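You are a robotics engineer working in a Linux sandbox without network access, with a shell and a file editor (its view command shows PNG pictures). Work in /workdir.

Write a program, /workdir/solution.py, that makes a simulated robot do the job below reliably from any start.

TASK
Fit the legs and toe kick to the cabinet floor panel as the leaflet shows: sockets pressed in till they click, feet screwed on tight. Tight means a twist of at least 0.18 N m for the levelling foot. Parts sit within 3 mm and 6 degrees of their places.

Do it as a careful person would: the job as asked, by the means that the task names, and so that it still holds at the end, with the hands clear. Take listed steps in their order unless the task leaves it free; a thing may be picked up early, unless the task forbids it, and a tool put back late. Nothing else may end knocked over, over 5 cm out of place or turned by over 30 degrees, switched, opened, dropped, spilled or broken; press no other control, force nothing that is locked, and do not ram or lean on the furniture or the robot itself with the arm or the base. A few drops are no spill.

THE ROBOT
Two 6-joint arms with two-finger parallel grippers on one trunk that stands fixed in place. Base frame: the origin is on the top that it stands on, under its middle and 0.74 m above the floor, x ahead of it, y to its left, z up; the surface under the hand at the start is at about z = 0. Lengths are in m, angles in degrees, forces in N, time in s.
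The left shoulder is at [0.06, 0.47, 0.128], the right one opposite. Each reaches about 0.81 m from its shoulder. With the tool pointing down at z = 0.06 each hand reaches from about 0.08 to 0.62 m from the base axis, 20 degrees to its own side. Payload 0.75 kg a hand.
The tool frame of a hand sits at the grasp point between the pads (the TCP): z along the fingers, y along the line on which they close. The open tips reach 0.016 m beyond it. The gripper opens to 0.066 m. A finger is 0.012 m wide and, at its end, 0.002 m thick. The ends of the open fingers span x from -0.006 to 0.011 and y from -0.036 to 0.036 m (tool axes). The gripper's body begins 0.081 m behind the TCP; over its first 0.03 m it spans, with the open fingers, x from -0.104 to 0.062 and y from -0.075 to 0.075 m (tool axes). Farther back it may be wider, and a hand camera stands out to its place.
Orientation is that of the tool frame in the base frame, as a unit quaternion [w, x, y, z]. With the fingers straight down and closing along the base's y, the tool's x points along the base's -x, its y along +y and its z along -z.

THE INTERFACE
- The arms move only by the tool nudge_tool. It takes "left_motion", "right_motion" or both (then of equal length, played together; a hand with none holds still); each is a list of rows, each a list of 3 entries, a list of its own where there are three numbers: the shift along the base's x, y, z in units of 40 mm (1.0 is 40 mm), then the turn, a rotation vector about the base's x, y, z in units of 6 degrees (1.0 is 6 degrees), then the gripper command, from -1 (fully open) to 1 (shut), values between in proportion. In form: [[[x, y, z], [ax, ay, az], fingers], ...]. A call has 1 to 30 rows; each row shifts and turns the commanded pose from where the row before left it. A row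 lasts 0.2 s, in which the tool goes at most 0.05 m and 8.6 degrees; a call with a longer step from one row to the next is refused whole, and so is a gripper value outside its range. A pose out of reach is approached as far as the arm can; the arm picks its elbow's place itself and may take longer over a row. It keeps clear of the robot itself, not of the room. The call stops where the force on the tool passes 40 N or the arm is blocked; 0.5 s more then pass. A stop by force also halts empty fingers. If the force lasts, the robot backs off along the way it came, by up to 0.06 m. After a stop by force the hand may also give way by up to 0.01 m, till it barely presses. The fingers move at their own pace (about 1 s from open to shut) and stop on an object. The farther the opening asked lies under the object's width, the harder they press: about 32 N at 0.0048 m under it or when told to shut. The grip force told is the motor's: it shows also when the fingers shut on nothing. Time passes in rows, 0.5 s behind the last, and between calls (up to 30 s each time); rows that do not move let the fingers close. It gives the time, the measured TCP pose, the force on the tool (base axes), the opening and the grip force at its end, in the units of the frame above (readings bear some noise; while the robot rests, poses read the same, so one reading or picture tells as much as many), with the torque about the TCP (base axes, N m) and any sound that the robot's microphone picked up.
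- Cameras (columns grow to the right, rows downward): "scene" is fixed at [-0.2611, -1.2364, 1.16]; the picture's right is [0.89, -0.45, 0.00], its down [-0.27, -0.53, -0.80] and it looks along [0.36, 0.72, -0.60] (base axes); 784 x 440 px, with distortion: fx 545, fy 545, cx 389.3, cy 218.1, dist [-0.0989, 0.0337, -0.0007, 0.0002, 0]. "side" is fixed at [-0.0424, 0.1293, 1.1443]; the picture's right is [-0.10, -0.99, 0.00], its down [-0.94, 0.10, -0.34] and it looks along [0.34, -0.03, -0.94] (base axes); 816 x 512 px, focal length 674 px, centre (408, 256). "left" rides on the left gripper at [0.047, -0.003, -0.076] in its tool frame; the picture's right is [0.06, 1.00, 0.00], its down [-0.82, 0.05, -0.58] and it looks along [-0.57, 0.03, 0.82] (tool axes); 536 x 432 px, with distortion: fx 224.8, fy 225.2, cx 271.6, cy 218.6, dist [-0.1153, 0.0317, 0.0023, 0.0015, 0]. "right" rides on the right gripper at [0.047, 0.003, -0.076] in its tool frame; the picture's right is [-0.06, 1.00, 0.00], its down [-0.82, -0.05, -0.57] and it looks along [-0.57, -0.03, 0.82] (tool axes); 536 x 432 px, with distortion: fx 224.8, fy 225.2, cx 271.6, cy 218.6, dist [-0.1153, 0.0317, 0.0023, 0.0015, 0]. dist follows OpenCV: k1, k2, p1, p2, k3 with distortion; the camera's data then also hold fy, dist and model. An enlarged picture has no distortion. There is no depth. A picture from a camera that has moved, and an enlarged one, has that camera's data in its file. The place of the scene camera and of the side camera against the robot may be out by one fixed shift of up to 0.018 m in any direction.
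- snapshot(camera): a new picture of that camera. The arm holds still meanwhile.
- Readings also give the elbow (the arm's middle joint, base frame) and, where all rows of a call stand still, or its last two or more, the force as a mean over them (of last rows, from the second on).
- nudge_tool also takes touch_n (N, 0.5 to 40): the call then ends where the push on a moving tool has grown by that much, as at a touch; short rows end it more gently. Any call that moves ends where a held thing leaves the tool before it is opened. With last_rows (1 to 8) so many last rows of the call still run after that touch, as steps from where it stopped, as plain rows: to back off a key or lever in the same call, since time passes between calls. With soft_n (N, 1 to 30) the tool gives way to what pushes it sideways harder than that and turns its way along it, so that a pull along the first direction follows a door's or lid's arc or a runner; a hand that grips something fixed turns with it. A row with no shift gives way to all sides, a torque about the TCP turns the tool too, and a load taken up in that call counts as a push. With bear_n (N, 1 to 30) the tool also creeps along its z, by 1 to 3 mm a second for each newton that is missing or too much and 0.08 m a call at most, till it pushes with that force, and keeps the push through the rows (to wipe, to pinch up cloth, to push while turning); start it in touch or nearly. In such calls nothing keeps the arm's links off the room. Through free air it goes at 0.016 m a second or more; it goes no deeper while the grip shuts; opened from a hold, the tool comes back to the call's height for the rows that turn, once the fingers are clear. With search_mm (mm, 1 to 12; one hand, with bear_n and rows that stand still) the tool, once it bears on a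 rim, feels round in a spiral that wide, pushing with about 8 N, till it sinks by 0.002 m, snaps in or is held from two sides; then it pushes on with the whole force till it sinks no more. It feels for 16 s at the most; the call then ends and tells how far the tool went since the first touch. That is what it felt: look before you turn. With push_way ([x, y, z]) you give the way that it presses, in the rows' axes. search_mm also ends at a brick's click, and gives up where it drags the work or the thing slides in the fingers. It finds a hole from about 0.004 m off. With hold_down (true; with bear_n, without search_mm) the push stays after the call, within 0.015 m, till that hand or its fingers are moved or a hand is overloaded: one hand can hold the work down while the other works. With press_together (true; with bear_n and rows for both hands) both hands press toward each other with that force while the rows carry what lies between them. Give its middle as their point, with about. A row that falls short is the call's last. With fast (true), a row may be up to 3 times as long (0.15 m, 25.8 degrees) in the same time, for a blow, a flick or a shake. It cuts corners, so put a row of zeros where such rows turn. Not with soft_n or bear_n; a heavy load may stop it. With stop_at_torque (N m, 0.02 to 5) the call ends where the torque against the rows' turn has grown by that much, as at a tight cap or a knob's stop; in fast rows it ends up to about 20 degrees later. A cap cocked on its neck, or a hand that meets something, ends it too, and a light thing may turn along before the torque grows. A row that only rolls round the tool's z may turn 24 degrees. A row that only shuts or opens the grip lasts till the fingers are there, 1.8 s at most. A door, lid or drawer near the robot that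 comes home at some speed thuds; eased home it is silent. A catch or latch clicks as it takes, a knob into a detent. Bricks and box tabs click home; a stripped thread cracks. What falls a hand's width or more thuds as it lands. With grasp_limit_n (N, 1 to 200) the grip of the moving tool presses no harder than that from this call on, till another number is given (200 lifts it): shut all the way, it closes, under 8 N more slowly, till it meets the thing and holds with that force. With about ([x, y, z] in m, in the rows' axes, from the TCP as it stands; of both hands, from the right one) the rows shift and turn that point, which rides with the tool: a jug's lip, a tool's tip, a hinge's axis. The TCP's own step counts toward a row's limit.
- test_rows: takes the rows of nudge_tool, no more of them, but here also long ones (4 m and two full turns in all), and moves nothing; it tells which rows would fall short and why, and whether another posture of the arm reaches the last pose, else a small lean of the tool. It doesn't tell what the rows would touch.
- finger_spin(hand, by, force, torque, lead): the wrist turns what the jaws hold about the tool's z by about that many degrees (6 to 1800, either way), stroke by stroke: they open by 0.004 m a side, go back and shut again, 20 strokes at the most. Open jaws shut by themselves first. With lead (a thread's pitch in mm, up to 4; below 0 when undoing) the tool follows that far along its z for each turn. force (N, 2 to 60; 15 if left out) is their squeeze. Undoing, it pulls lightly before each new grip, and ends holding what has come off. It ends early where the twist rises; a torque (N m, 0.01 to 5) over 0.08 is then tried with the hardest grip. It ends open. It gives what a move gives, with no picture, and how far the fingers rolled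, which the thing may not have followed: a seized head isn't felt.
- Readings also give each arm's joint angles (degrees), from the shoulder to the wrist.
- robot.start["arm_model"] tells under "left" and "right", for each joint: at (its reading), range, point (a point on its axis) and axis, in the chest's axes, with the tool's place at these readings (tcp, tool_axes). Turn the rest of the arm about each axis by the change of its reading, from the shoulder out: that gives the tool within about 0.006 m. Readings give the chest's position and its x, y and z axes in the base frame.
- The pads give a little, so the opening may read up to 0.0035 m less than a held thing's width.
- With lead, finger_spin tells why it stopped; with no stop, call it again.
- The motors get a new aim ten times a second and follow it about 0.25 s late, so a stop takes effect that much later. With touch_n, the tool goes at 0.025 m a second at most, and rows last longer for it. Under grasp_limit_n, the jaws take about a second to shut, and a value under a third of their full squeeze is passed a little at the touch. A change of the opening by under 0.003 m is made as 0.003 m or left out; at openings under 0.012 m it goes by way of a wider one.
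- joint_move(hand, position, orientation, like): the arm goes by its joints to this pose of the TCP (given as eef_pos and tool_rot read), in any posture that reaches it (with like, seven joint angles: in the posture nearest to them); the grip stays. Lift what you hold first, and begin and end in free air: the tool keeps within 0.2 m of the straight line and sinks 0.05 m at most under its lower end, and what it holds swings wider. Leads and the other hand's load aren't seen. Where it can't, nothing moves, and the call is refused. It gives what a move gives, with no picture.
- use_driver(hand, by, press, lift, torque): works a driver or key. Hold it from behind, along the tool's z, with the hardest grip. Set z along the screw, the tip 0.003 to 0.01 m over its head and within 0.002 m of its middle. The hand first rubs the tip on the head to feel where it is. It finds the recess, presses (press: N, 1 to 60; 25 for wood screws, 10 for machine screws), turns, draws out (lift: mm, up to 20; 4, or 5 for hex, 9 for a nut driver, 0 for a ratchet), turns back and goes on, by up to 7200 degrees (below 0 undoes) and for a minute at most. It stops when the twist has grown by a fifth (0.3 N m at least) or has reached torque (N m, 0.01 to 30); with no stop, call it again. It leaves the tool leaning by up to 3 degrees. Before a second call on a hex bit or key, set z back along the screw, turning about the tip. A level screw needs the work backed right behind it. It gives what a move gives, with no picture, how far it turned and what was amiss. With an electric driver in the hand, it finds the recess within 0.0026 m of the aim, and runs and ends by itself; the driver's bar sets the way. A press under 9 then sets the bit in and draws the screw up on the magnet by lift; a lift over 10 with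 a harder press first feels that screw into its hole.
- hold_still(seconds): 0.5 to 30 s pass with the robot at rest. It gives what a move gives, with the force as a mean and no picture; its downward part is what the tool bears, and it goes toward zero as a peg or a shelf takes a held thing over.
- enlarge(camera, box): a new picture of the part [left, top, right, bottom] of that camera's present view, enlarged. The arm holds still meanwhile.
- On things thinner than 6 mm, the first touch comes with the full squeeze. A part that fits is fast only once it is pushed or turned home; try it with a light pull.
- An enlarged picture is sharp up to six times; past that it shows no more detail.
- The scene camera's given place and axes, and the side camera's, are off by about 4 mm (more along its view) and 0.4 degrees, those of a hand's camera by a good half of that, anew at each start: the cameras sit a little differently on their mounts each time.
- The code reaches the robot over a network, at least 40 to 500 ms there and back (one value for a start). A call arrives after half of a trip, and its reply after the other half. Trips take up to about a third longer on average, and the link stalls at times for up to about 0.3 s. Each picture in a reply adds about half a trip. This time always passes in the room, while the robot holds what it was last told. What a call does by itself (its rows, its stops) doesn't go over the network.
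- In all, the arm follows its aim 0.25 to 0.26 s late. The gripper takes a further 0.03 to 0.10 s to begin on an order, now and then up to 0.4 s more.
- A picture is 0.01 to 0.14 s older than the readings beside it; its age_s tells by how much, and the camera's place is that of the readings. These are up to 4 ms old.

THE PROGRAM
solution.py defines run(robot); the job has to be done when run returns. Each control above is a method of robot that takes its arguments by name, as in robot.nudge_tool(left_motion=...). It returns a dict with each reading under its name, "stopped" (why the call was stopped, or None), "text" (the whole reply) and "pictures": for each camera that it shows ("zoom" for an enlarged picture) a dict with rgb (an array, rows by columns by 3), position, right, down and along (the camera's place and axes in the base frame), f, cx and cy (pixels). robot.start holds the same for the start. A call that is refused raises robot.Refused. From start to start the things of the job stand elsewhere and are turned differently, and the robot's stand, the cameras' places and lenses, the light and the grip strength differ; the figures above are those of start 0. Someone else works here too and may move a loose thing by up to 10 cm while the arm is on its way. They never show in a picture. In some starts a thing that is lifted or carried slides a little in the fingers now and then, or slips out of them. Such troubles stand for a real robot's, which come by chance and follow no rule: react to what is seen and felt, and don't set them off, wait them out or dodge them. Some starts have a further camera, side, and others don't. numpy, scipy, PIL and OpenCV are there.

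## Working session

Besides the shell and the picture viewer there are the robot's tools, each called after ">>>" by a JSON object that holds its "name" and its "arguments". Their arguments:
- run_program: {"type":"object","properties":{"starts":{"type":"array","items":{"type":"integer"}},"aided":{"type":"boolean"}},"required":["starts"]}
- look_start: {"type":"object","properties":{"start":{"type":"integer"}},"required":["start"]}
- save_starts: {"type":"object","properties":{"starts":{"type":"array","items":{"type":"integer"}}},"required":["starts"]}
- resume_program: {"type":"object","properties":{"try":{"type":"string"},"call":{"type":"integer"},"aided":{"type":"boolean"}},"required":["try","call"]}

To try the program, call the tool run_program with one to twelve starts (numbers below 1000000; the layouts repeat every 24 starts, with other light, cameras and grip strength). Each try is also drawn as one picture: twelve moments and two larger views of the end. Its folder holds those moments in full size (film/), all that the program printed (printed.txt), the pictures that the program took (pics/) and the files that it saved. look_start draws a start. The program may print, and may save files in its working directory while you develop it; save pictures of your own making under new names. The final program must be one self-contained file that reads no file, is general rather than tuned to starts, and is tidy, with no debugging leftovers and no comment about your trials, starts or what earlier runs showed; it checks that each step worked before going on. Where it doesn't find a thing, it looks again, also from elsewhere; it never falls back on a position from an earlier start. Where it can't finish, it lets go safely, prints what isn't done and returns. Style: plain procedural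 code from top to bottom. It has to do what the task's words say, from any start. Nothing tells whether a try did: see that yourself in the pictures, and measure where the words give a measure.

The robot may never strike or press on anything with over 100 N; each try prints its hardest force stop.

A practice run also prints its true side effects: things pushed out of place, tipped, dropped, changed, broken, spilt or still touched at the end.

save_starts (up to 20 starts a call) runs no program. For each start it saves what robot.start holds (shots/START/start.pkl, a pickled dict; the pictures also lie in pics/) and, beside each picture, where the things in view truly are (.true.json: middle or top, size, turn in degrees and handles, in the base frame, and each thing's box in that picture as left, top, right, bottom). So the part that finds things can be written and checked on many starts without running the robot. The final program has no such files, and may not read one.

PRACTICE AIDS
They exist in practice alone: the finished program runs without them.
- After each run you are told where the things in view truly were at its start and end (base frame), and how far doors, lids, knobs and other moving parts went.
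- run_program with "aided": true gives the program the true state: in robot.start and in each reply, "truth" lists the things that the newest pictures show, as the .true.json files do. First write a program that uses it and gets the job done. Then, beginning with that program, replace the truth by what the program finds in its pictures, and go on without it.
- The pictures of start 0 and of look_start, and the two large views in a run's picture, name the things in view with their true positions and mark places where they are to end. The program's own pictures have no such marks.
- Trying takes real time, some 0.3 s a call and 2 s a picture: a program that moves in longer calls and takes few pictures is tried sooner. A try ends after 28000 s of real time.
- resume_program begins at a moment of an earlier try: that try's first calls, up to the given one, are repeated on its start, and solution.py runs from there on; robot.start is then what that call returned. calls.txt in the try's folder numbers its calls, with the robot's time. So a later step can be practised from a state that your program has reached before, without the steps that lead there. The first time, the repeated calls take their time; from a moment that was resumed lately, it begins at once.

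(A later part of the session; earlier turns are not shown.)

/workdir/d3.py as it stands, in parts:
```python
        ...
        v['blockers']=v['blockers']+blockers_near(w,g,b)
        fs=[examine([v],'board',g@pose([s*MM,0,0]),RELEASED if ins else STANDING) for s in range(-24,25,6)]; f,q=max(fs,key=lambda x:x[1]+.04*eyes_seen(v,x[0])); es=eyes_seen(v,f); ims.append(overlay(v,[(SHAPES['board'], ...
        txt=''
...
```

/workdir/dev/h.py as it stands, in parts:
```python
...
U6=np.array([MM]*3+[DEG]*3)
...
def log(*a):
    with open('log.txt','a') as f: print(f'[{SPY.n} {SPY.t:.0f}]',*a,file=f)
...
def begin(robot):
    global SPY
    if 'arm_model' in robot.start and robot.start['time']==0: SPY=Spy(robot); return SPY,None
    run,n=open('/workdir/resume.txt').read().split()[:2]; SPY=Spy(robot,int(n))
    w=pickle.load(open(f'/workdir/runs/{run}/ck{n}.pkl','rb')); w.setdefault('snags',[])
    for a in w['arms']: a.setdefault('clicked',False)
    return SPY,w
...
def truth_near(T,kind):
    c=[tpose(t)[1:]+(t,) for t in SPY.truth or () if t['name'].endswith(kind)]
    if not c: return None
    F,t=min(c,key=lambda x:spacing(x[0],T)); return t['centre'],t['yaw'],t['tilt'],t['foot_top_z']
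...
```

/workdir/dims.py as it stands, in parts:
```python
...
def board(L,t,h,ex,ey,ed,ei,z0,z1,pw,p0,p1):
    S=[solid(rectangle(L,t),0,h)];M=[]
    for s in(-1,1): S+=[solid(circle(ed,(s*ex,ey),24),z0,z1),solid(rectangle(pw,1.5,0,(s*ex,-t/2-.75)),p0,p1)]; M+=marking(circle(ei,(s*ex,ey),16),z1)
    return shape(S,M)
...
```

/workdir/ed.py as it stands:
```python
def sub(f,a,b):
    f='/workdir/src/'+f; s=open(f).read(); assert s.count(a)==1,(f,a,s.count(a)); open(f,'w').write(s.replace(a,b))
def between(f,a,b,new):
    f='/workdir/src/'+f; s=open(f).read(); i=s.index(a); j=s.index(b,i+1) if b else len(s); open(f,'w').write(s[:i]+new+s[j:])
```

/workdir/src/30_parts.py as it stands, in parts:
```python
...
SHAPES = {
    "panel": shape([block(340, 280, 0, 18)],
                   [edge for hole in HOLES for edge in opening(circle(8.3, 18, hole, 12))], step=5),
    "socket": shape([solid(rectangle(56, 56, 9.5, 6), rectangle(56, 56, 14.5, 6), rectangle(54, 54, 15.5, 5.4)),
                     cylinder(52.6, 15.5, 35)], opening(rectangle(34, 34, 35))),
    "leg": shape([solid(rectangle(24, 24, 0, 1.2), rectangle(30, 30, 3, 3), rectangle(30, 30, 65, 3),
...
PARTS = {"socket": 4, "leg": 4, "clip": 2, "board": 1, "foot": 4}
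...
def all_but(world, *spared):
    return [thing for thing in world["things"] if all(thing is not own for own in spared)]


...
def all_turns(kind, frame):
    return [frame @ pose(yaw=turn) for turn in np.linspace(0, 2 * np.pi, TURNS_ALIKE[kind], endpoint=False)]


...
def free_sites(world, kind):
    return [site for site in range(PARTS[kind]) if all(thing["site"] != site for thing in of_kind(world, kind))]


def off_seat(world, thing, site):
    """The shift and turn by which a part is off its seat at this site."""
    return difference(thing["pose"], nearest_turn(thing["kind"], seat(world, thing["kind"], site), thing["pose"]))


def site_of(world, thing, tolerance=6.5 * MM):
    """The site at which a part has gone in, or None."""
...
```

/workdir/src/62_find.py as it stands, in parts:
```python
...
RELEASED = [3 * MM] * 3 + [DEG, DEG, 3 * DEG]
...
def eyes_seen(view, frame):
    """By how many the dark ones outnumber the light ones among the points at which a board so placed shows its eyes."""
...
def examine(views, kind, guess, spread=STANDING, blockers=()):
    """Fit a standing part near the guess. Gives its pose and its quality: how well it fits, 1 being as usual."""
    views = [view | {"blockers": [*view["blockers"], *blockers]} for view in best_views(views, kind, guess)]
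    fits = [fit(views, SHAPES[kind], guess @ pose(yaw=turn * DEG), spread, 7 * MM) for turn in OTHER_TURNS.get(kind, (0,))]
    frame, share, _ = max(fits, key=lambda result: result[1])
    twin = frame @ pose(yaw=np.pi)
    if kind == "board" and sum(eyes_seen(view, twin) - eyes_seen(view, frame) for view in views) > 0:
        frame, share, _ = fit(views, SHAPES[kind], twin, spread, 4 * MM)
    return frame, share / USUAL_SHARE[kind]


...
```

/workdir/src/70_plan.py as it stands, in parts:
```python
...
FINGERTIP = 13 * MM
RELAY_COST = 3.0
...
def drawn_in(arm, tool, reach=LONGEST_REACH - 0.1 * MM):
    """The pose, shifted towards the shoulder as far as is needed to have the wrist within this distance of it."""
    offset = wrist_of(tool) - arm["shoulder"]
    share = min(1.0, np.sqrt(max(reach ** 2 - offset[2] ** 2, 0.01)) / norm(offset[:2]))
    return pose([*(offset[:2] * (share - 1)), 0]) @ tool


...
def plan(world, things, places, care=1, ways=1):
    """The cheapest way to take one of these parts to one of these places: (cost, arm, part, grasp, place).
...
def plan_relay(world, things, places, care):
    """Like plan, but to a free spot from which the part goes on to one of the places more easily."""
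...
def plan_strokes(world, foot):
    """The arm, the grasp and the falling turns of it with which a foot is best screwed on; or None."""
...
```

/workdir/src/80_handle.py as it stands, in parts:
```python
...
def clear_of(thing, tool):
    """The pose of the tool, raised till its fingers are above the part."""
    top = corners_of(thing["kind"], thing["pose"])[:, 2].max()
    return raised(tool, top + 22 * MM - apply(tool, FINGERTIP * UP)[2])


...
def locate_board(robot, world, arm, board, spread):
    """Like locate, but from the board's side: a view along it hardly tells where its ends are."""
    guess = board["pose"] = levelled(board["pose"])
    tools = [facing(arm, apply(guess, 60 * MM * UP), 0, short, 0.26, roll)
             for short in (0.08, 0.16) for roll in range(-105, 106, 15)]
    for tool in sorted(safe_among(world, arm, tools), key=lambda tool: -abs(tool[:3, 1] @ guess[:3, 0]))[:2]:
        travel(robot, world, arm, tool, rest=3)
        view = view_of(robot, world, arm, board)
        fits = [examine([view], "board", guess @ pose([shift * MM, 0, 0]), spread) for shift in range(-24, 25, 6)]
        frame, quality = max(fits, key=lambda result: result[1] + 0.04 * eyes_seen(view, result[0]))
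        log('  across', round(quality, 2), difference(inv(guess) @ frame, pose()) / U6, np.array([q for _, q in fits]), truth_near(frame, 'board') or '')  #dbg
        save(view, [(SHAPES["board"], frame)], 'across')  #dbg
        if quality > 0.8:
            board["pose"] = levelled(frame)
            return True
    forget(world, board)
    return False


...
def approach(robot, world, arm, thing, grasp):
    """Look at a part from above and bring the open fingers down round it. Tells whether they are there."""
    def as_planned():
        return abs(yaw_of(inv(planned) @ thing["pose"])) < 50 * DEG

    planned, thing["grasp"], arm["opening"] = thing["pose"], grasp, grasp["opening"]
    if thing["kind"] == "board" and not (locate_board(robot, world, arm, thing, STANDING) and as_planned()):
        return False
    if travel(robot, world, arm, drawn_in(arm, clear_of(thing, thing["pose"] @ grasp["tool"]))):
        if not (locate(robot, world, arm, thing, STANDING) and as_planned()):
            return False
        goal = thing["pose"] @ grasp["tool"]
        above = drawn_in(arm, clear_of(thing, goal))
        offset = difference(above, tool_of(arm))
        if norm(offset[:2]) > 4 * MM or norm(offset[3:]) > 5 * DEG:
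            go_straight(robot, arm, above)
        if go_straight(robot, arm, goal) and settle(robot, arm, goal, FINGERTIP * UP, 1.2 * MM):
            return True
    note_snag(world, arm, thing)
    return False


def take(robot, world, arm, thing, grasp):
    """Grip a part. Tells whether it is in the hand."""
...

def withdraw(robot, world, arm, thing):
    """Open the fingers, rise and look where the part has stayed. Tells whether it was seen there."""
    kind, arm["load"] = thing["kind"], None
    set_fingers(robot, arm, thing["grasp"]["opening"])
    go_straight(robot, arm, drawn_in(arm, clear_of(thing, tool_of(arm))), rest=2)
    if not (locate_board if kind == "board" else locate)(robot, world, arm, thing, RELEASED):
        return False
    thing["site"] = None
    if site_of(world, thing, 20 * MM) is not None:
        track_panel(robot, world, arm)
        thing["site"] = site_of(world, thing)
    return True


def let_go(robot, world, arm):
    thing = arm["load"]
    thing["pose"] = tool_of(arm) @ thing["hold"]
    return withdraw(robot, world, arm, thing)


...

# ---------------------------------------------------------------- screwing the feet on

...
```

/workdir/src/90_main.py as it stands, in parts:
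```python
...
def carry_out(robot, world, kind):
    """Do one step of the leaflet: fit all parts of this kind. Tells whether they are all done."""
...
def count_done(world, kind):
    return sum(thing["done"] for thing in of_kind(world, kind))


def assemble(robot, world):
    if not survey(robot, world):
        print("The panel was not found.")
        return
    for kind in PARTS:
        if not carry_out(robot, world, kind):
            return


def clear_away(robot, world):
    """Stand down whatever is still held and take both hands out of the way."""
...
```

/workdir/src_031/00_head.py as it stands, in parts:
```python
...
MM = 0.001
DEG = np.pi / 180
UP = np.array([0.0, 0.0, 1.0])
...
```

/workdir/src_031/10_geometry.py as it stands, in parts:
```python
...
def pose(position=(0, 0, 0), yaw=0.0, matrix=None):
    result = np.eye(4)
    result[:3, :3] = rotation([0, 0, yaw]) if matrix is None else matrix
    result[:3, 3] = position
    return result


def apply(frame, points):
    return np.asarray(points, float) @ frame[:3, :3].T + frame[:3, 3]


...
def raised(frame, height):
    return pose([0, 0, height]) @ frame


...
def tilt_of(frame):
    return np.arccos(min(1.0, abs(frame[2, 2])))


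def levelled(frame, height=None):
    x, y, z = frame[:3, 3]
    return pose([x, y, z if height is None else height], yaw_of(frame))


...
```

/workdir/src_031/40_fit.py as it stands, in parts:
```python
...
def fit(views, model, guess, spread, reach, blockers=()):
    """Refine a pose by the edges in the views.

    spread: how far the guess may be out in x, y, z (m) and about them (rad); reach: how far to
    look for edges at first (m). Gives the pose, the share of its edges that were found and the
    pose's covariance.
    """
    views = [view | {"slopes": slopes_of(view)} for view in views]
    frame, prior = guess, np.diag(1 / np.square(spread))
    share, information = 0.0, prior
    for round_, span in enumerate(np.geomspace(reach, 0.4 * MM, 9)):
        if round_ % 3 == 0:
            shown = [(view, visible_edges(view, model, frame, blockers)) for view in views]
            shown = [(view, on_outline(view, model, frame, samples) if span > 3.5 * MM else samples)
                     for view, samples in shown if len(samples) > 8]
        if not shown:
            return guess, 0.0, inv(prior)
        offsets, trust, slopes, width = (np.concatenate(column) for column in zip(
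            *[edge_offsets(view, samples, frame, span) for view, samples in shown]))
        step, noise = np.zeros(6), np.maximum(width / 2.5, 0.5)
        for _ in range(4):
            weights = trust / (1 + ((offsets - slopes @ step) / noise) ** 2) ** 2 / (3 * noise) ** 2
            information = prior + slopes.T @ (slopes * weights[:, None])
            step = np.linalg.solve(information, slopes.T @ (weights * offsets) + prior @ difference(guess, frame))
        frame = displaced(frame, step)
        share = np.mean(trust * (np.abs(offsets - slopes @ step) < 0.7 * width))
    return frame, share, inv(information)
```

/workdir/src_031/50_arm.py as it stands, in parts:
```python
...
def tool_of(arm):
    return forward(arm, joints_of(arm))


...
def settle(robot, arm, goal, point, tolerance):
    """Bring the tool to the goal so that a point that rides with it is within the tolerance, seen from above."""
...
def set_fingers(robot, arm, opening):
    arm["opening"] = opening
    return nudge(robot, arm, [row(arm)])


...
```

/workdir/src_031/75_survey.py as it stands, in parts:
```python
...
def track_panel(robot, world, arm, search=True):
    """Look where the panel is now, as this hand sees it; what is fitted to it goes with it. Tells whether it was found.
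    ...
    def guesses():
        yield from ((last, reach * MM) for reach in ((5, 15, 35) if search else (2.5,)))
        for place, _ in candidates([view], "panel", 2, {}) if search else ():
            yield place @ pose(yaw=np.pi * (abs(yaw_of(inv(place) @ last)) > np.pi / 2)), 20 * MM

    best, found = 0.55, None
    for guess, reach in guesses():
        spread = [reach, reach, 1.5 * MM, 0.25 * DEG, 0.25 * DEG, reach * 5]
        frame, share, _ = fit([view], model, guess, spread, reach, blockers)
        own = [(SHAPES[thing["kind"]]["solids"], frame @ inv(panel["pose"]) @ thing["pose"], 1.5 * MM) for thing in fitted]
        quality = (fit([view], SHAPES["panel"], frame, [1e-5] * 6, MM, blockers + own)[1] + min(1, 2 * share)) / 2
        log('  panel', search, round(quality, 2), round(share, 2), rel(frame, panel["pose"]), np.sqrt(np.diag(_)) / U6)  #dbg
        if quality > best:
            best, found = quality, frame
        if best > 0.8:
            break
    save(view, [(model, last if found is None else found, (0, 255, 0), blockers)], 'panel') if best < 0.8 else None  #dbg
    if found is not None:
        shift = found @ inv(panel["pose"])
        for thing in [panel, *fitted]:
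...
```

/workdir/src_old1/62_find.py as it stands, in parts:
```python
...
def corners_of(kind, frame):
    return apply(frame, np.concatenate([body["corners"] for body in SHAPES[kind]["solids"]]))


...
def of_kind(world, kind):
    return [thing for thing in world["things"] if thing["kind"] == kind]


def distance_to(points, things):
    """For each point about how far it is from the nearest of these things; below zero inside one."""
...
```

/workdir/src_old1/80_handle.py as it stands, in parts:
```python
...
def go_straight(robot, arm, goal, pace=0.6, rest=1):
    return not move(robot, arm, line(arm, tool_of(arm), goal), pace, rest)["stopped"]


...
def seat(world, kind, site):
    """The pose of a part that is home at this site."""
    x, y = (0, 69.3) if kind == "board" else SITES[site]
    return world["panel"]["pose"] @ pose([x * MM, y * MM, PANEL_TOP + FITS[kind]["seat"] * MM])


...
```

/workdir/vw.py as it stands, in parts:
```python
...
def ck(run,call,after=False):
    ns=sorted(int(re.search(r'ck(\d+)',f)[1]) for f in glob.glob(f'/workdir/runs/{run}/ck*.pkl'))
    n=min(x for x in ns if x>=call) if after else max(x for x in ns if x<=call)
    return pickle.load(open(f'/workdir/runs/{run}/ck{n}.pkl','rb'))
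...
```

View /workdir/v/a.png

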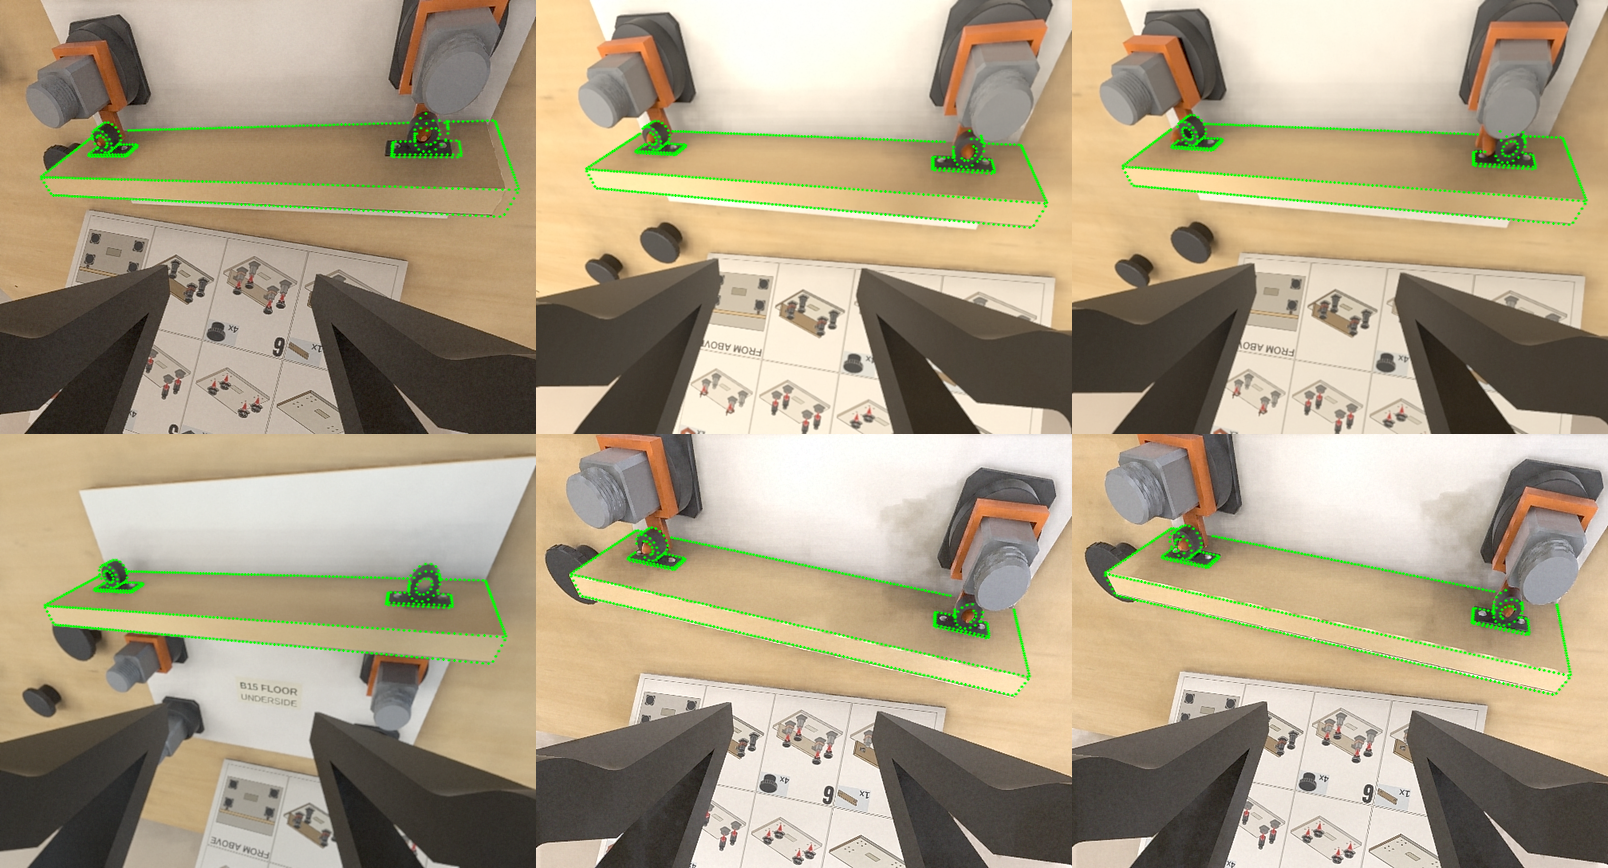

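```bash
cd /workdir && cat > e.py <<'E'
from ed import *
f='80_handle.py'
sub(f,'result[1] + 0.04 * eyes_seen(view, result[0]))','result[1] + 0.4 * (eyes_seen(view, result[0]) > 2))')
sub(f,'            board["pose"] = levelled(frame)\n','            board["pose"] = levelled(frame @ pose(46 * MM * UP), frame[2, 3])\n')
sub(f,'''    planned, thing["grasp"], arm["opening"] = thing["pose"], grasp, grasp["opening"]''','''    planned, arm["opening"] = thing["pose"], grasp["opening"]
    thing.update(arm=arm, grasp=grasp)''')
between(f,'def withdraw(','def let_go(','''def inspect(robot, world, arm, thing):
    """Look where a part has stayed, and whether that is at a site. Tells whether it was seen."""
    if not (locate_board if thing["kind"] == "board" else locate)(robot, world, arm, thing, RELEASED):
        return False
    thing["site"] = None
    if site_of(world, thing, 20 * MM) is not None:
        track_panel(robot, world, arm)
        thing["site"] = site_of(world, thing)
    thing["done"] &= thing["site"] is not None
    return True


def withdraw(robot, world, arm, thing):
    """Open the fingers, rise and inspect the part."""
    arm["load"] = None
    set_fingers(robot, arm, thing["grasp"]["opening"])
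    go_straight(robot, arm, drawn_in(arm, clear_of(thing, tool_of(arm))), rest=2)
    return inspect(robot, world, arm, thing)


''')
sub(f,'''# ---------------------------------------------------------------- screwing the feet on''','''def centre_board(robot, world, board):
    """Slide the board to the middle of the play that it has on its pins, if it stands near the end of that."""
    arm = board["arm"]
    seen = inspect(robot, world, arm, board)
    for _ in range(3):
        offset = off_seat(world, board, 0)[:3] * [1, 1, 0]
        log('centre board', seen, board["done"], offset / MM, truth_near(board["pose"], 'board'), truth_near(board["pose"], 'panel'))  #dbg
        if not (seen and board["done"]) or norm(offset) < 2 * MM or not take(robot, world, arm, board, board["grasp"]):
            return
        settle(robot, arm, pose(-offset) @ tool_of(arm), FINGERTIP * UP, 0.7 * MM)
        seen = let_go(robot, world, arm)
    log('centre board end', seen, board["done"], off_seat(world, board, 0) / U6)  #dbg


# ---------------------------------------------------------------- screwing the feet on''')
sub('90_main.py','''    for kind in PARTS:
        if not carry_out(robot, world, kind):
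            return
''','''    if all(carry_out(robot, world, kind) for kind in PARTS):
        centre_board(robot, world, of_kind(world, "board")[0])
        carry_out(robot, world, "board")
''')
sub('75_survey.py','''        quality = (fit([view], SHAPES["panel"], frame, [1e-5] * 6, MM, blockers + own)[1] + min(1, 2 * share)) / 2
''','''        own_share = fit([view], SHAPES["panel"], frame, [1e-5] * 6, MM, blockers + own)[1]
        quality = max((own_share + min(1, 2 * share)) / 2, 1.3 * share)
''')
sub('75_survey.py','frame, share, _ = fit([view], model, guess, spread, reach, blockers)','frame, share = fit([view], model, guess, spread, reach, blockers)')
sub('75_survey.py',', np.sqrt(np.diag(_)) / U6)',')')
sub('65_calib.py','frame, share, _ = fit(','frame, share = fit(')
s=open('/workdir/src/62_find.py').read().replace('frame, share, _ =','frame, share ='); open('/workdir/src/62_find.py','w').write(s)
f='40_fit.py'
sub(f,'''look for edges at first (m). Gives the pose, the share of its edges that were found and the
    pose's covariance.''','''look for edges at first (m). Gives the pose and the share of its edges that were found.''')
sub(f,'''    frame, prior = guess, np.diag(1 / np.square(spread))
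    share, information = 0.0, prior
''','''    frame, prior, share = guess, np.diag(1 / np.square(spread)), 0.0
''')
sub(f,'return guess, 0.0, inv(prior)','return guess, 0.0')
sub(f,'return frame, share, inv(information)','return frame, share')
E
python e.py && cat > dev/m.py <<'E'
_run=run
def run(robot):
    robot,world=begin(robot)
    if world is None: return _run(robot)
    kinds=list(PARTS)
    if all(carry_out(robot,world,kind) for kind in kinds[kinds.index(world['step']):]):
        centre_board(robot, world, of_kind(world, "board")[0]); carry_out(robot, world, "board")
    clear_away(robot,world)
    log('END',[count_done(world,k) for k in PARTS])
E
python build.py dev/h.py dev/m.py && sed -i 's/x\[1\]+.04\*eyes_seen(v,x\[0\])/x[1]+.4*(eyes_seen(v,x[0])>2)/; s/b\[.pose.\]=levelled(f)/b["pose"]=levelled(f@pose(46*MM*UP),f[2,3])/' d3.py && python d3.py | grep True\\\|False | sed 's/\[[ 0-9]*\]//' | cut -c1-140
cat > pl2.py <<'E'
from vw import *
import sys,time,copy
S.log=lambda *a: None
def first(run): return ck(run,0,True)
def disturb(w,rng):
    for th in [t for t in w['things'] if t['kind'] in PARTS]:
        if rng.random()<.35:
            for _ in range(50):
                a=rng.uniform(0,7); r=rng.uniform(.04,.1); T=pose([r*np.cos(a),r*np.sin(a),0])@th['pose']
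                if th['kind']!='board' and distance_to(apply(T,SHAPES[th['kind']]['samples'][:,:3]*[1,1,0]+[0,0,.01]),all_but(w,th)).min()>12*MM and min(norm(T[:2,3]-x['shoulder'][:2]) for x in w['arms'])<.58: th['pose']=T; break
def sim(run,seed):
    w=first(run); w['snags']=[]
    if seed: disturb(w,np.random.default_rng(seed*1000+int(run[9:])))
    out=[]; t0=time.time()
    for kind in PARTS:
        for _ in range(10):
            loose=[t for t in of_kind(w,kind) if t['site'] is None]
            if not loose: break
            sites=free_sites(w,kind); places=[p for i in sites for p in all_turns(kind,seat(w,kind,i))]
            care=3 if kind=="socket" else 1; d=plan(w,loose,places,care); r=plan_relay(w,loose,places,care) if d[0]>RELAY_COST+.5 else d
            if min(d[0],r[0])==np.inf:
                th=loose[0]; near=sorted((round(distance_to(corners_of(kind,th['pose']),[o]).min()/MM),o['kind']) for o in all_but(w,th))[:2]
                out.append(f'NOPLAN {kind} {th["pose"][:2,3].round(2)} {near}'); th['pose']=places[0]; th['site']=site_of(w,th); continue
            c,arm,th,g,pl=r if r[0]<d[0] else d
            th['pose']=pl
            if c>9 or g['cost']: out.append(f"{kind[0]}{'>' if r[0]<d[0] else ''}{'*' if g['cost'] else ''}{arm['name'][0].upper()}{round(tilt_of(g['tool'])/DEG)}({c:.0f})")
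            if r[0]>=d[0]:
                th['site']=site_of(w,th)
                if kind=='foot':
                    way=plan_strokes(w,th); th['pose']=raised(pl,-.009)
                    if way is None: out.append('[none]')
    print(run,seed,' '.join(out),round(time.time()-t0),flush=True)
for d in sorted(glob.glob(f'runs/{sys.argv[1]}_*')):
    for seed in map(int,sys.argv[2:]): sim(d[5:],seed)
E
(timeout 560 python pl2.py 030 1 > p30.txt 2>&1 & timeout 560 python pl2.py 031 0 1 > p31.txt 2>&1; wait); cat p30.txt p31.txt
```

```text
031_start53 399 -89 1.18 7 0.5  (True, [(1.0, 0.64)], array([ 2.6,  0.2,  0. , -0.1,  0. , -0. ]), 0)
031_start53 449 -89 1.16 12 0.5  (True, [(0.97, 0.59)], array([-7.7,  3.6, -0.1, -0. , -0.1,  0.1]), None)
031_start53 507 -89 1.23 9 0.3  (True, [(1.0, 0.62)], array([-2.8, -1.4, -0.2, -0.1, -0. ,  0.2]), 0)
031_start55 444 -90 1.29 10 0.2  (True, [(0.99, 0.56)], array([ 2.1,  0.9, -1.4, -0. , -0. , -0.1]), 0)
031_start55 478 90 1.16 0 0.1  (True, [(0.99, 0.55)], array([  -2.6,   -0.1,   -0.8,    0. ,    0. , -179.6]), None)
031_start55 522 -90 1.3 8 0.3  (True, [(0.99, 0.63)], array([ 1.7,  1. , -1. ,  0. , -0.1,  0.1]), 0)
031_start56 456 -90 1.26 10 3.0  (True, [(0.93, 0.44)], array([-3.3,  1.2, -1. , -0. , -0.1, -0.3]), 0)
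031_start56 506 -90 1.27 10 0.5  (True, [(0.93, 0.44)], array([-10.5,  -1.1,  -1.2,  -0.1,   0.1,  -0.1]), None)
031_start56 559 -90 1.26 13 0.6  (True, [(1.0, 0.6)], array([-9.9, -2.4, -0.9, -0.2,  0. ,  0.1]), None)
031_start61 491 90 1.32 0 0.1  (True, [(1.0, 0.63)], array([  -5.1,    1.2,    0.3,    0.2,   -0.2, -179.6]), None)
031_start61 542 -90 1.3 7 1.1  (True, [(1.0, 0.6)], array([ 2.5,  1.3, -1.5,  0.1, -0.1, -0.2]), 0)
031_start61 596 91 1.28 0 0.1  (True, [(0.99, 0.67)], array([   4.6,    2.1,   -0.3,    0.1,   -0.1, -179.3]), None)
031_start62 390 0 1.42 0 0.1  (True, [(0.92, 0.71)], array([-1.8,  0.8, -0.6,  0.1,  0.1, -0. ]), 0)
031_start63 442 -91 1.22 8 0.3  (True, [(1.0, 0.71)], array([ 2.6,  0.4, -0.1, -0. , -0. , -0.1]), 0)
031_start63 484 -90 1.2 7 0.2  (True, [(1.0, 0.53)], array([ 3.5,  1.1, -0.6, -0. ,  0. ,  0.4]), 0)
031_start63 536 -90 1.23 6 0.1  (True, [(1.0, 0.58)], array([ 2.5,  0.7, -0.5, -0. ,  0. ,  0.4]), 0)
031_start66 419 89 0.78 0 0.3  (True, [(1.0, 0.71)], array([ -6.8,  -0.7,   2.6,  -0. ,  -0.1, 179. ]), None)
031_start66 453 -90 1.23 9 0.8  (True, [(1.0, 0.66)], array([-0.3,  1. , -0.6, -0.1,  0.1,  0. ]), 0)
031_start70 437 -91 1.16 16 0.7  (True, [(0.84, 0.57)], array([ -1.2,   1.3,   0.3,  -0.1,  -0.1, 179.8]), None)
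031_start71 437 83 1.26 0 0.5  (True, [(0.87, 0.67)], array([   0.1,    3.6,   -0.6,    0.1,    0.1, -179.4]), None)
031_start71 492 -97 1.25 8 0.4  (True, [(0.78, 0.6), (0.75, 0.58)], array([-2.4, -0.6, -2.4,  0.1, -0. , -0.3]), 0)
031_start71 547 -97 1.02 8 0.9  (True, [(0.85, 0.65)], array([ 1.3, -0.9,  1. ,  0. , -0. ,  0.2]), 0)
030_start25 1  18
030_start26 1  12
030_start27 1  20
030_start30 1  26
030_start31 1 c>*L0(8) 15
030_start33 1  19
030_start34 1  23
030_start35 1  22
030_start36 1  13
030_start41 1  20
030_start43 1  16
030_start44 1 c>*L0(8) 17
031_start51 0  20
031_start51 1 c>*L0(9) 24
031_start53 0 c>*L8(9) 20
031_start53 1 c>*L8(9) 22
031_start54 0  24
031_start54 1  23
031_start55 0 c>*L0(8) 13
031_start55 1  29
031_start56 0  18
031_start56 1  18
031_start61 0  16
031_start61 1  11
031_start62 0  6
031_start62 1  6
031_start63 0  16
031_start63 1  16
031_start64 0 c>*L8(11) 16
031_start64 1  16
031_start66 0  20
031_start66 1  19
031_start70 0  20
031_start70 1  19
031_start71 0  16
031_start71 1  18
```

```bash
cd /workdir && echo "031_start64 430" > resume.txt && ls runs/031_start64/ck430.pkl
```

```text
runs/031_start64/ck430.pkl
```

>>> {"name": "resume_program", "arguments": {"try": "031_start64", "call": 430}}

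```text
start 64: the program ran to its end; ended at 1346 s after 360 calls; force stops 0; side effects: none; picture: runs/033_start64/film.png
truly, at the start (base frame, m): cabinet floor panel middle [0.315, 0.15, 0.009], turned -90.0 degrees; square leg middle [0.419, -0.107, 0.044], turned 23.0 degrees; square leg middle [0.177, -0.105, 0.044], turned -79.0 degrees; square leg middle [0.5, -0.123, 0.044], turned -20.0 degrees; square leg middle [0.353, -0.334, 0.044], turned 92.0 degrees; toe kick clip middle [0.414, 0.405, 0.015], turned -37.0 degrees; toe kick clip middle [0.608, 0.443, 0.015], turned -48.0 degrees; toe kick board middle [0.38, 0.57, 0.056], turned 0.0 degrees; leg socket middle [0.104, 0.293, 0.018], turned 126.0 degrees; levelling foot middle [0.247, -0.27, 0.018], turned 98.0 degrees; leg socket middle [0.291, 0.658, 0.018], turned -158.0 degrees; levelling foot middle [0.361, -0.206, 0.018], turned 21.0 degrees; leg socket middle [0.528, 0.664, 0.018], turned 113.0 degrees; levelling foot middle [0.26, -0.119, 0.018], turned -14.0 degrees; leg socket middle [0.287, 0.435, 0.018], turned -75.0 degrees; levelling foot middle [0.098, -0.16, 0.018], turned -65.0 degrees
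truly, at the end (base frame, m): cabinet floor panel middle [0.313, 0.151, 0.009], turned -91.0 degrees; square leg middle [0.323, 0.026, 0.068], turned 88.0 degrees; square leg middle [0.326, 0.276, 0.068], turned -1.0 degrees; square leg middle [0.216, 0.277, 0.068], turned -1.0 degrees; square leg middle [0.213, 0.027, 0.068], turned 178.0 degrees; toe kick clip middle [0.338, 0.276, 0.059], turned -91.0 degrees; toe kick clip middle [0.335, 0.026, 0.059], turned -92.0 degrees; toe kick board middle [0.371, 0.151, 0.064], turned -91.0 degrees; leg socket middle [0.326, 0.276, 0.027], turned 179.0 degrees; levelling foot middle [0.213, 0.027, 0.108], turned 139.0 degrees; leg socket middle [0.323, 0.026, 0.027], turned 179.0 degrees; levelling foot middle [0.323, 0.026, 0.108], turned 18.0 degrees; leg socket middle [0.213, 0.027, 0.027], turned 89.0 degrees; levelling foot middle [0.326, 0.276, 0.108], turned -148.0 degrees; leg socket middle [0.216, 0.277, 0.027], turned -91.0 degrees; levelling foot middle [0.216, 0.277, 0.108], turned 119.0 degrees
```

```bash
cd /workdir; grep -vE '  in |settle|turn|regrip|panel|checkpoint|foot|stopped in' runs/033_start64/log.txt | sed 's/  */ /g' | cut -c1-170; tail -12 runs/033_start64/log.txt | cut -c1-150
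```

```text
[430 645] plan clip inf 10.8 left 8 5 [ 0.61 0.43 -0. ] [ 0.18 -0.08 0. ]
[433 655] seen clip 0.83 [-0.09 0.89 -0.72 0.03 0.1 -0.2 ] 0.83 
[440 663] gap 6.7 [ 0.36 -1.11 -1.18 -0.04 -0.12 -0.13]
[444 679] load clip 0.84 [ 4.37 0.39 -0.43 -1.4 1.4 3.52] 0.46 
[448 684] down [ 1.2 -3. 2.07 -0.97 -0.33 0.12]
[451 686] left clip 0.86 [-2.72 2.52 -2.65 -0.06 0.07 -0.34] 0.47 
[451 686] plan clip 0.5 0.5 left 0 0 [ 0.18 -0.08 -0. ] [0.33 0.02 0.04]
[453 693] seen clip 0.88 [ 0.49 0.92 -0.86 -0.02 -0.01 -0.05] 0.88 
[457 698] gap 38.5 [-0.18 1.26 -1.37 0.21 0.23 -0.09]
[462 706] load clip 0.88 [-0.9 -2.76 0.76 0.02 -0.04 -0.1 ] 0.88 
[481 727] inserted clip True True -0.7 misses 0 force 10
[484 730] left clip 0.79 [-0.8 3.58 -0.1 -0.19 0.35 0.07] 0.79 
[485 730] seated clip 1 True [-0.06 0.18 -1.27 -0.03 -0.2 0.2 ] None
[485 730] plan board 2.5 2.5 left 0 0 [0.39 0.58 0.01] [0.39 0.15 0.02]
[488 743] across 1.02 [ 0.53 -0.05 -0.22 0.1 -0.04 0.11] [0.94 0.94 0.97 1.02 1.02 1.02 0.66 0.77 0.92] 
[490 748] seen board 0.63 [ 0.51 0.46 0.66 -0.02 -0.04 -0.09] 0.63 
[492 750] gap 15.5 [ 0.64 -0.98 -1.57 -0.1 0.12 -0.21]
[496 758] load board 0.67 [ 0.61 0.88 0.44 -0.21 0.44 -0.17] 0.67 
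[512 776] inserted board True True -0.6 misses 0 force 7
[516 784] across 1.28 [-1.22 -1.54 -0.98 -0.04 0.09 -0.18] [1.24 0.91 0.91 1.28 1.27 1.06 1.12 1.11 1.22] 
[517 784] seated board 0 True [-0.98 0.89 -1.55 0.02 0.16 -0.1 ] None
[525 798] gap 51.1 [ 0.6 -0.03 0.35 0.06 -0.3 -0.13]
[546 821] strokes left 0 320
[580 904] screwed True 1088 0.4 True None
[587 918] gap 51.4 [-1.15 0.13 -0.75 0.39 0.36 0.27]
[610 943] strokes left 0 320
[642 1029] screwed True 1088 0.6 True None
[648 1051] gap 51.4 [ 0.42 -0.93 -0.11 0.24 0.27 0.05]
[653 1062] down [ 0.77 0.33 0.7 -0.08 -0.02 -0. ]
[665 1087] gap 51.4 [-0.67 0.96 -2.62 0.41 -0.02 -0.14]
[685 1109] strokes left 0 320
[716 1187] screwed True 1088 1.5 True None
[721 1202] gap 50.7 [ 1.43 -1.07 0.17 -0.02 -0.11 -0.4 ]
[728 1220] down [-0.45 0.14 0.56 0.06 0.18 0.02]
[740 1245] gap 50.7 [-1.57 -2.18 2.04 -0.47 -0.12 -0.02]
[756 1263] strokes left 0 320
[784 1337] screwed True 1088 1.2 True None
[786 1341] across 1.33 [-0.59 0.11 -0.52 0.03 0.36 0.32] [1.06 1.03 1.08 1.26 1.33 1.3 1.27 1.24 1.25] 
[787 1341] centre board True True [-0.54 -0.3 -0. ] None None
[790 1346] END [np.int64(4), np.int64(4), np.int64(2), np.int64(1), np.int64(4)]
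[778 1333]   call nudge_tool {'stop_at_torque': 0.25} | stopped in row 21 (left hand): the torque grew by the amount asked; the commanded pose is now 
[778 1333]     turn 19 0.25 0 [-1.1  0.8  0.8] [ 1.14 -0.56  1.75 -0.38 -0.37  1.98]
[779 1334]     turn 19 0.74 2 [-0.2 -1.3  1.1] [ 1.14 -0.55  1.66 -0.38 -0.36  1.18]
[783 1337]   left foot 0.69 [ 0.14  0.6  -0.25 -0.1   0.11 -0.  ] 0.69 
[784 1337]   panel True 1.0 0.67 [ 0.39  0.09  0.6  -0.04  0.03  0.13]
[784 1337]   screwed True 1088 1.2 True None
[784 1337] checkpoint loop
[786 1341]   across 1.33 [-0.59  0.11 -0.52  0.03  0.36  0.32] [1.06 1.03 1.08 1.26 1.33 1.3  1.27 1.24 1.25] 
[787 1341]   panel True 0.84 0.65 [ 0.67  0.45 -0.48  0.1  -0.1   0.15]
[787 1341] centre board True True [-0.54 -0.3  -0.  ] None None
[787 1341] checkpoint loop
[790 1346] END [np.int64(4), np.int64(4), np.int64(2), np.int64(1), np.int64(4)]
```

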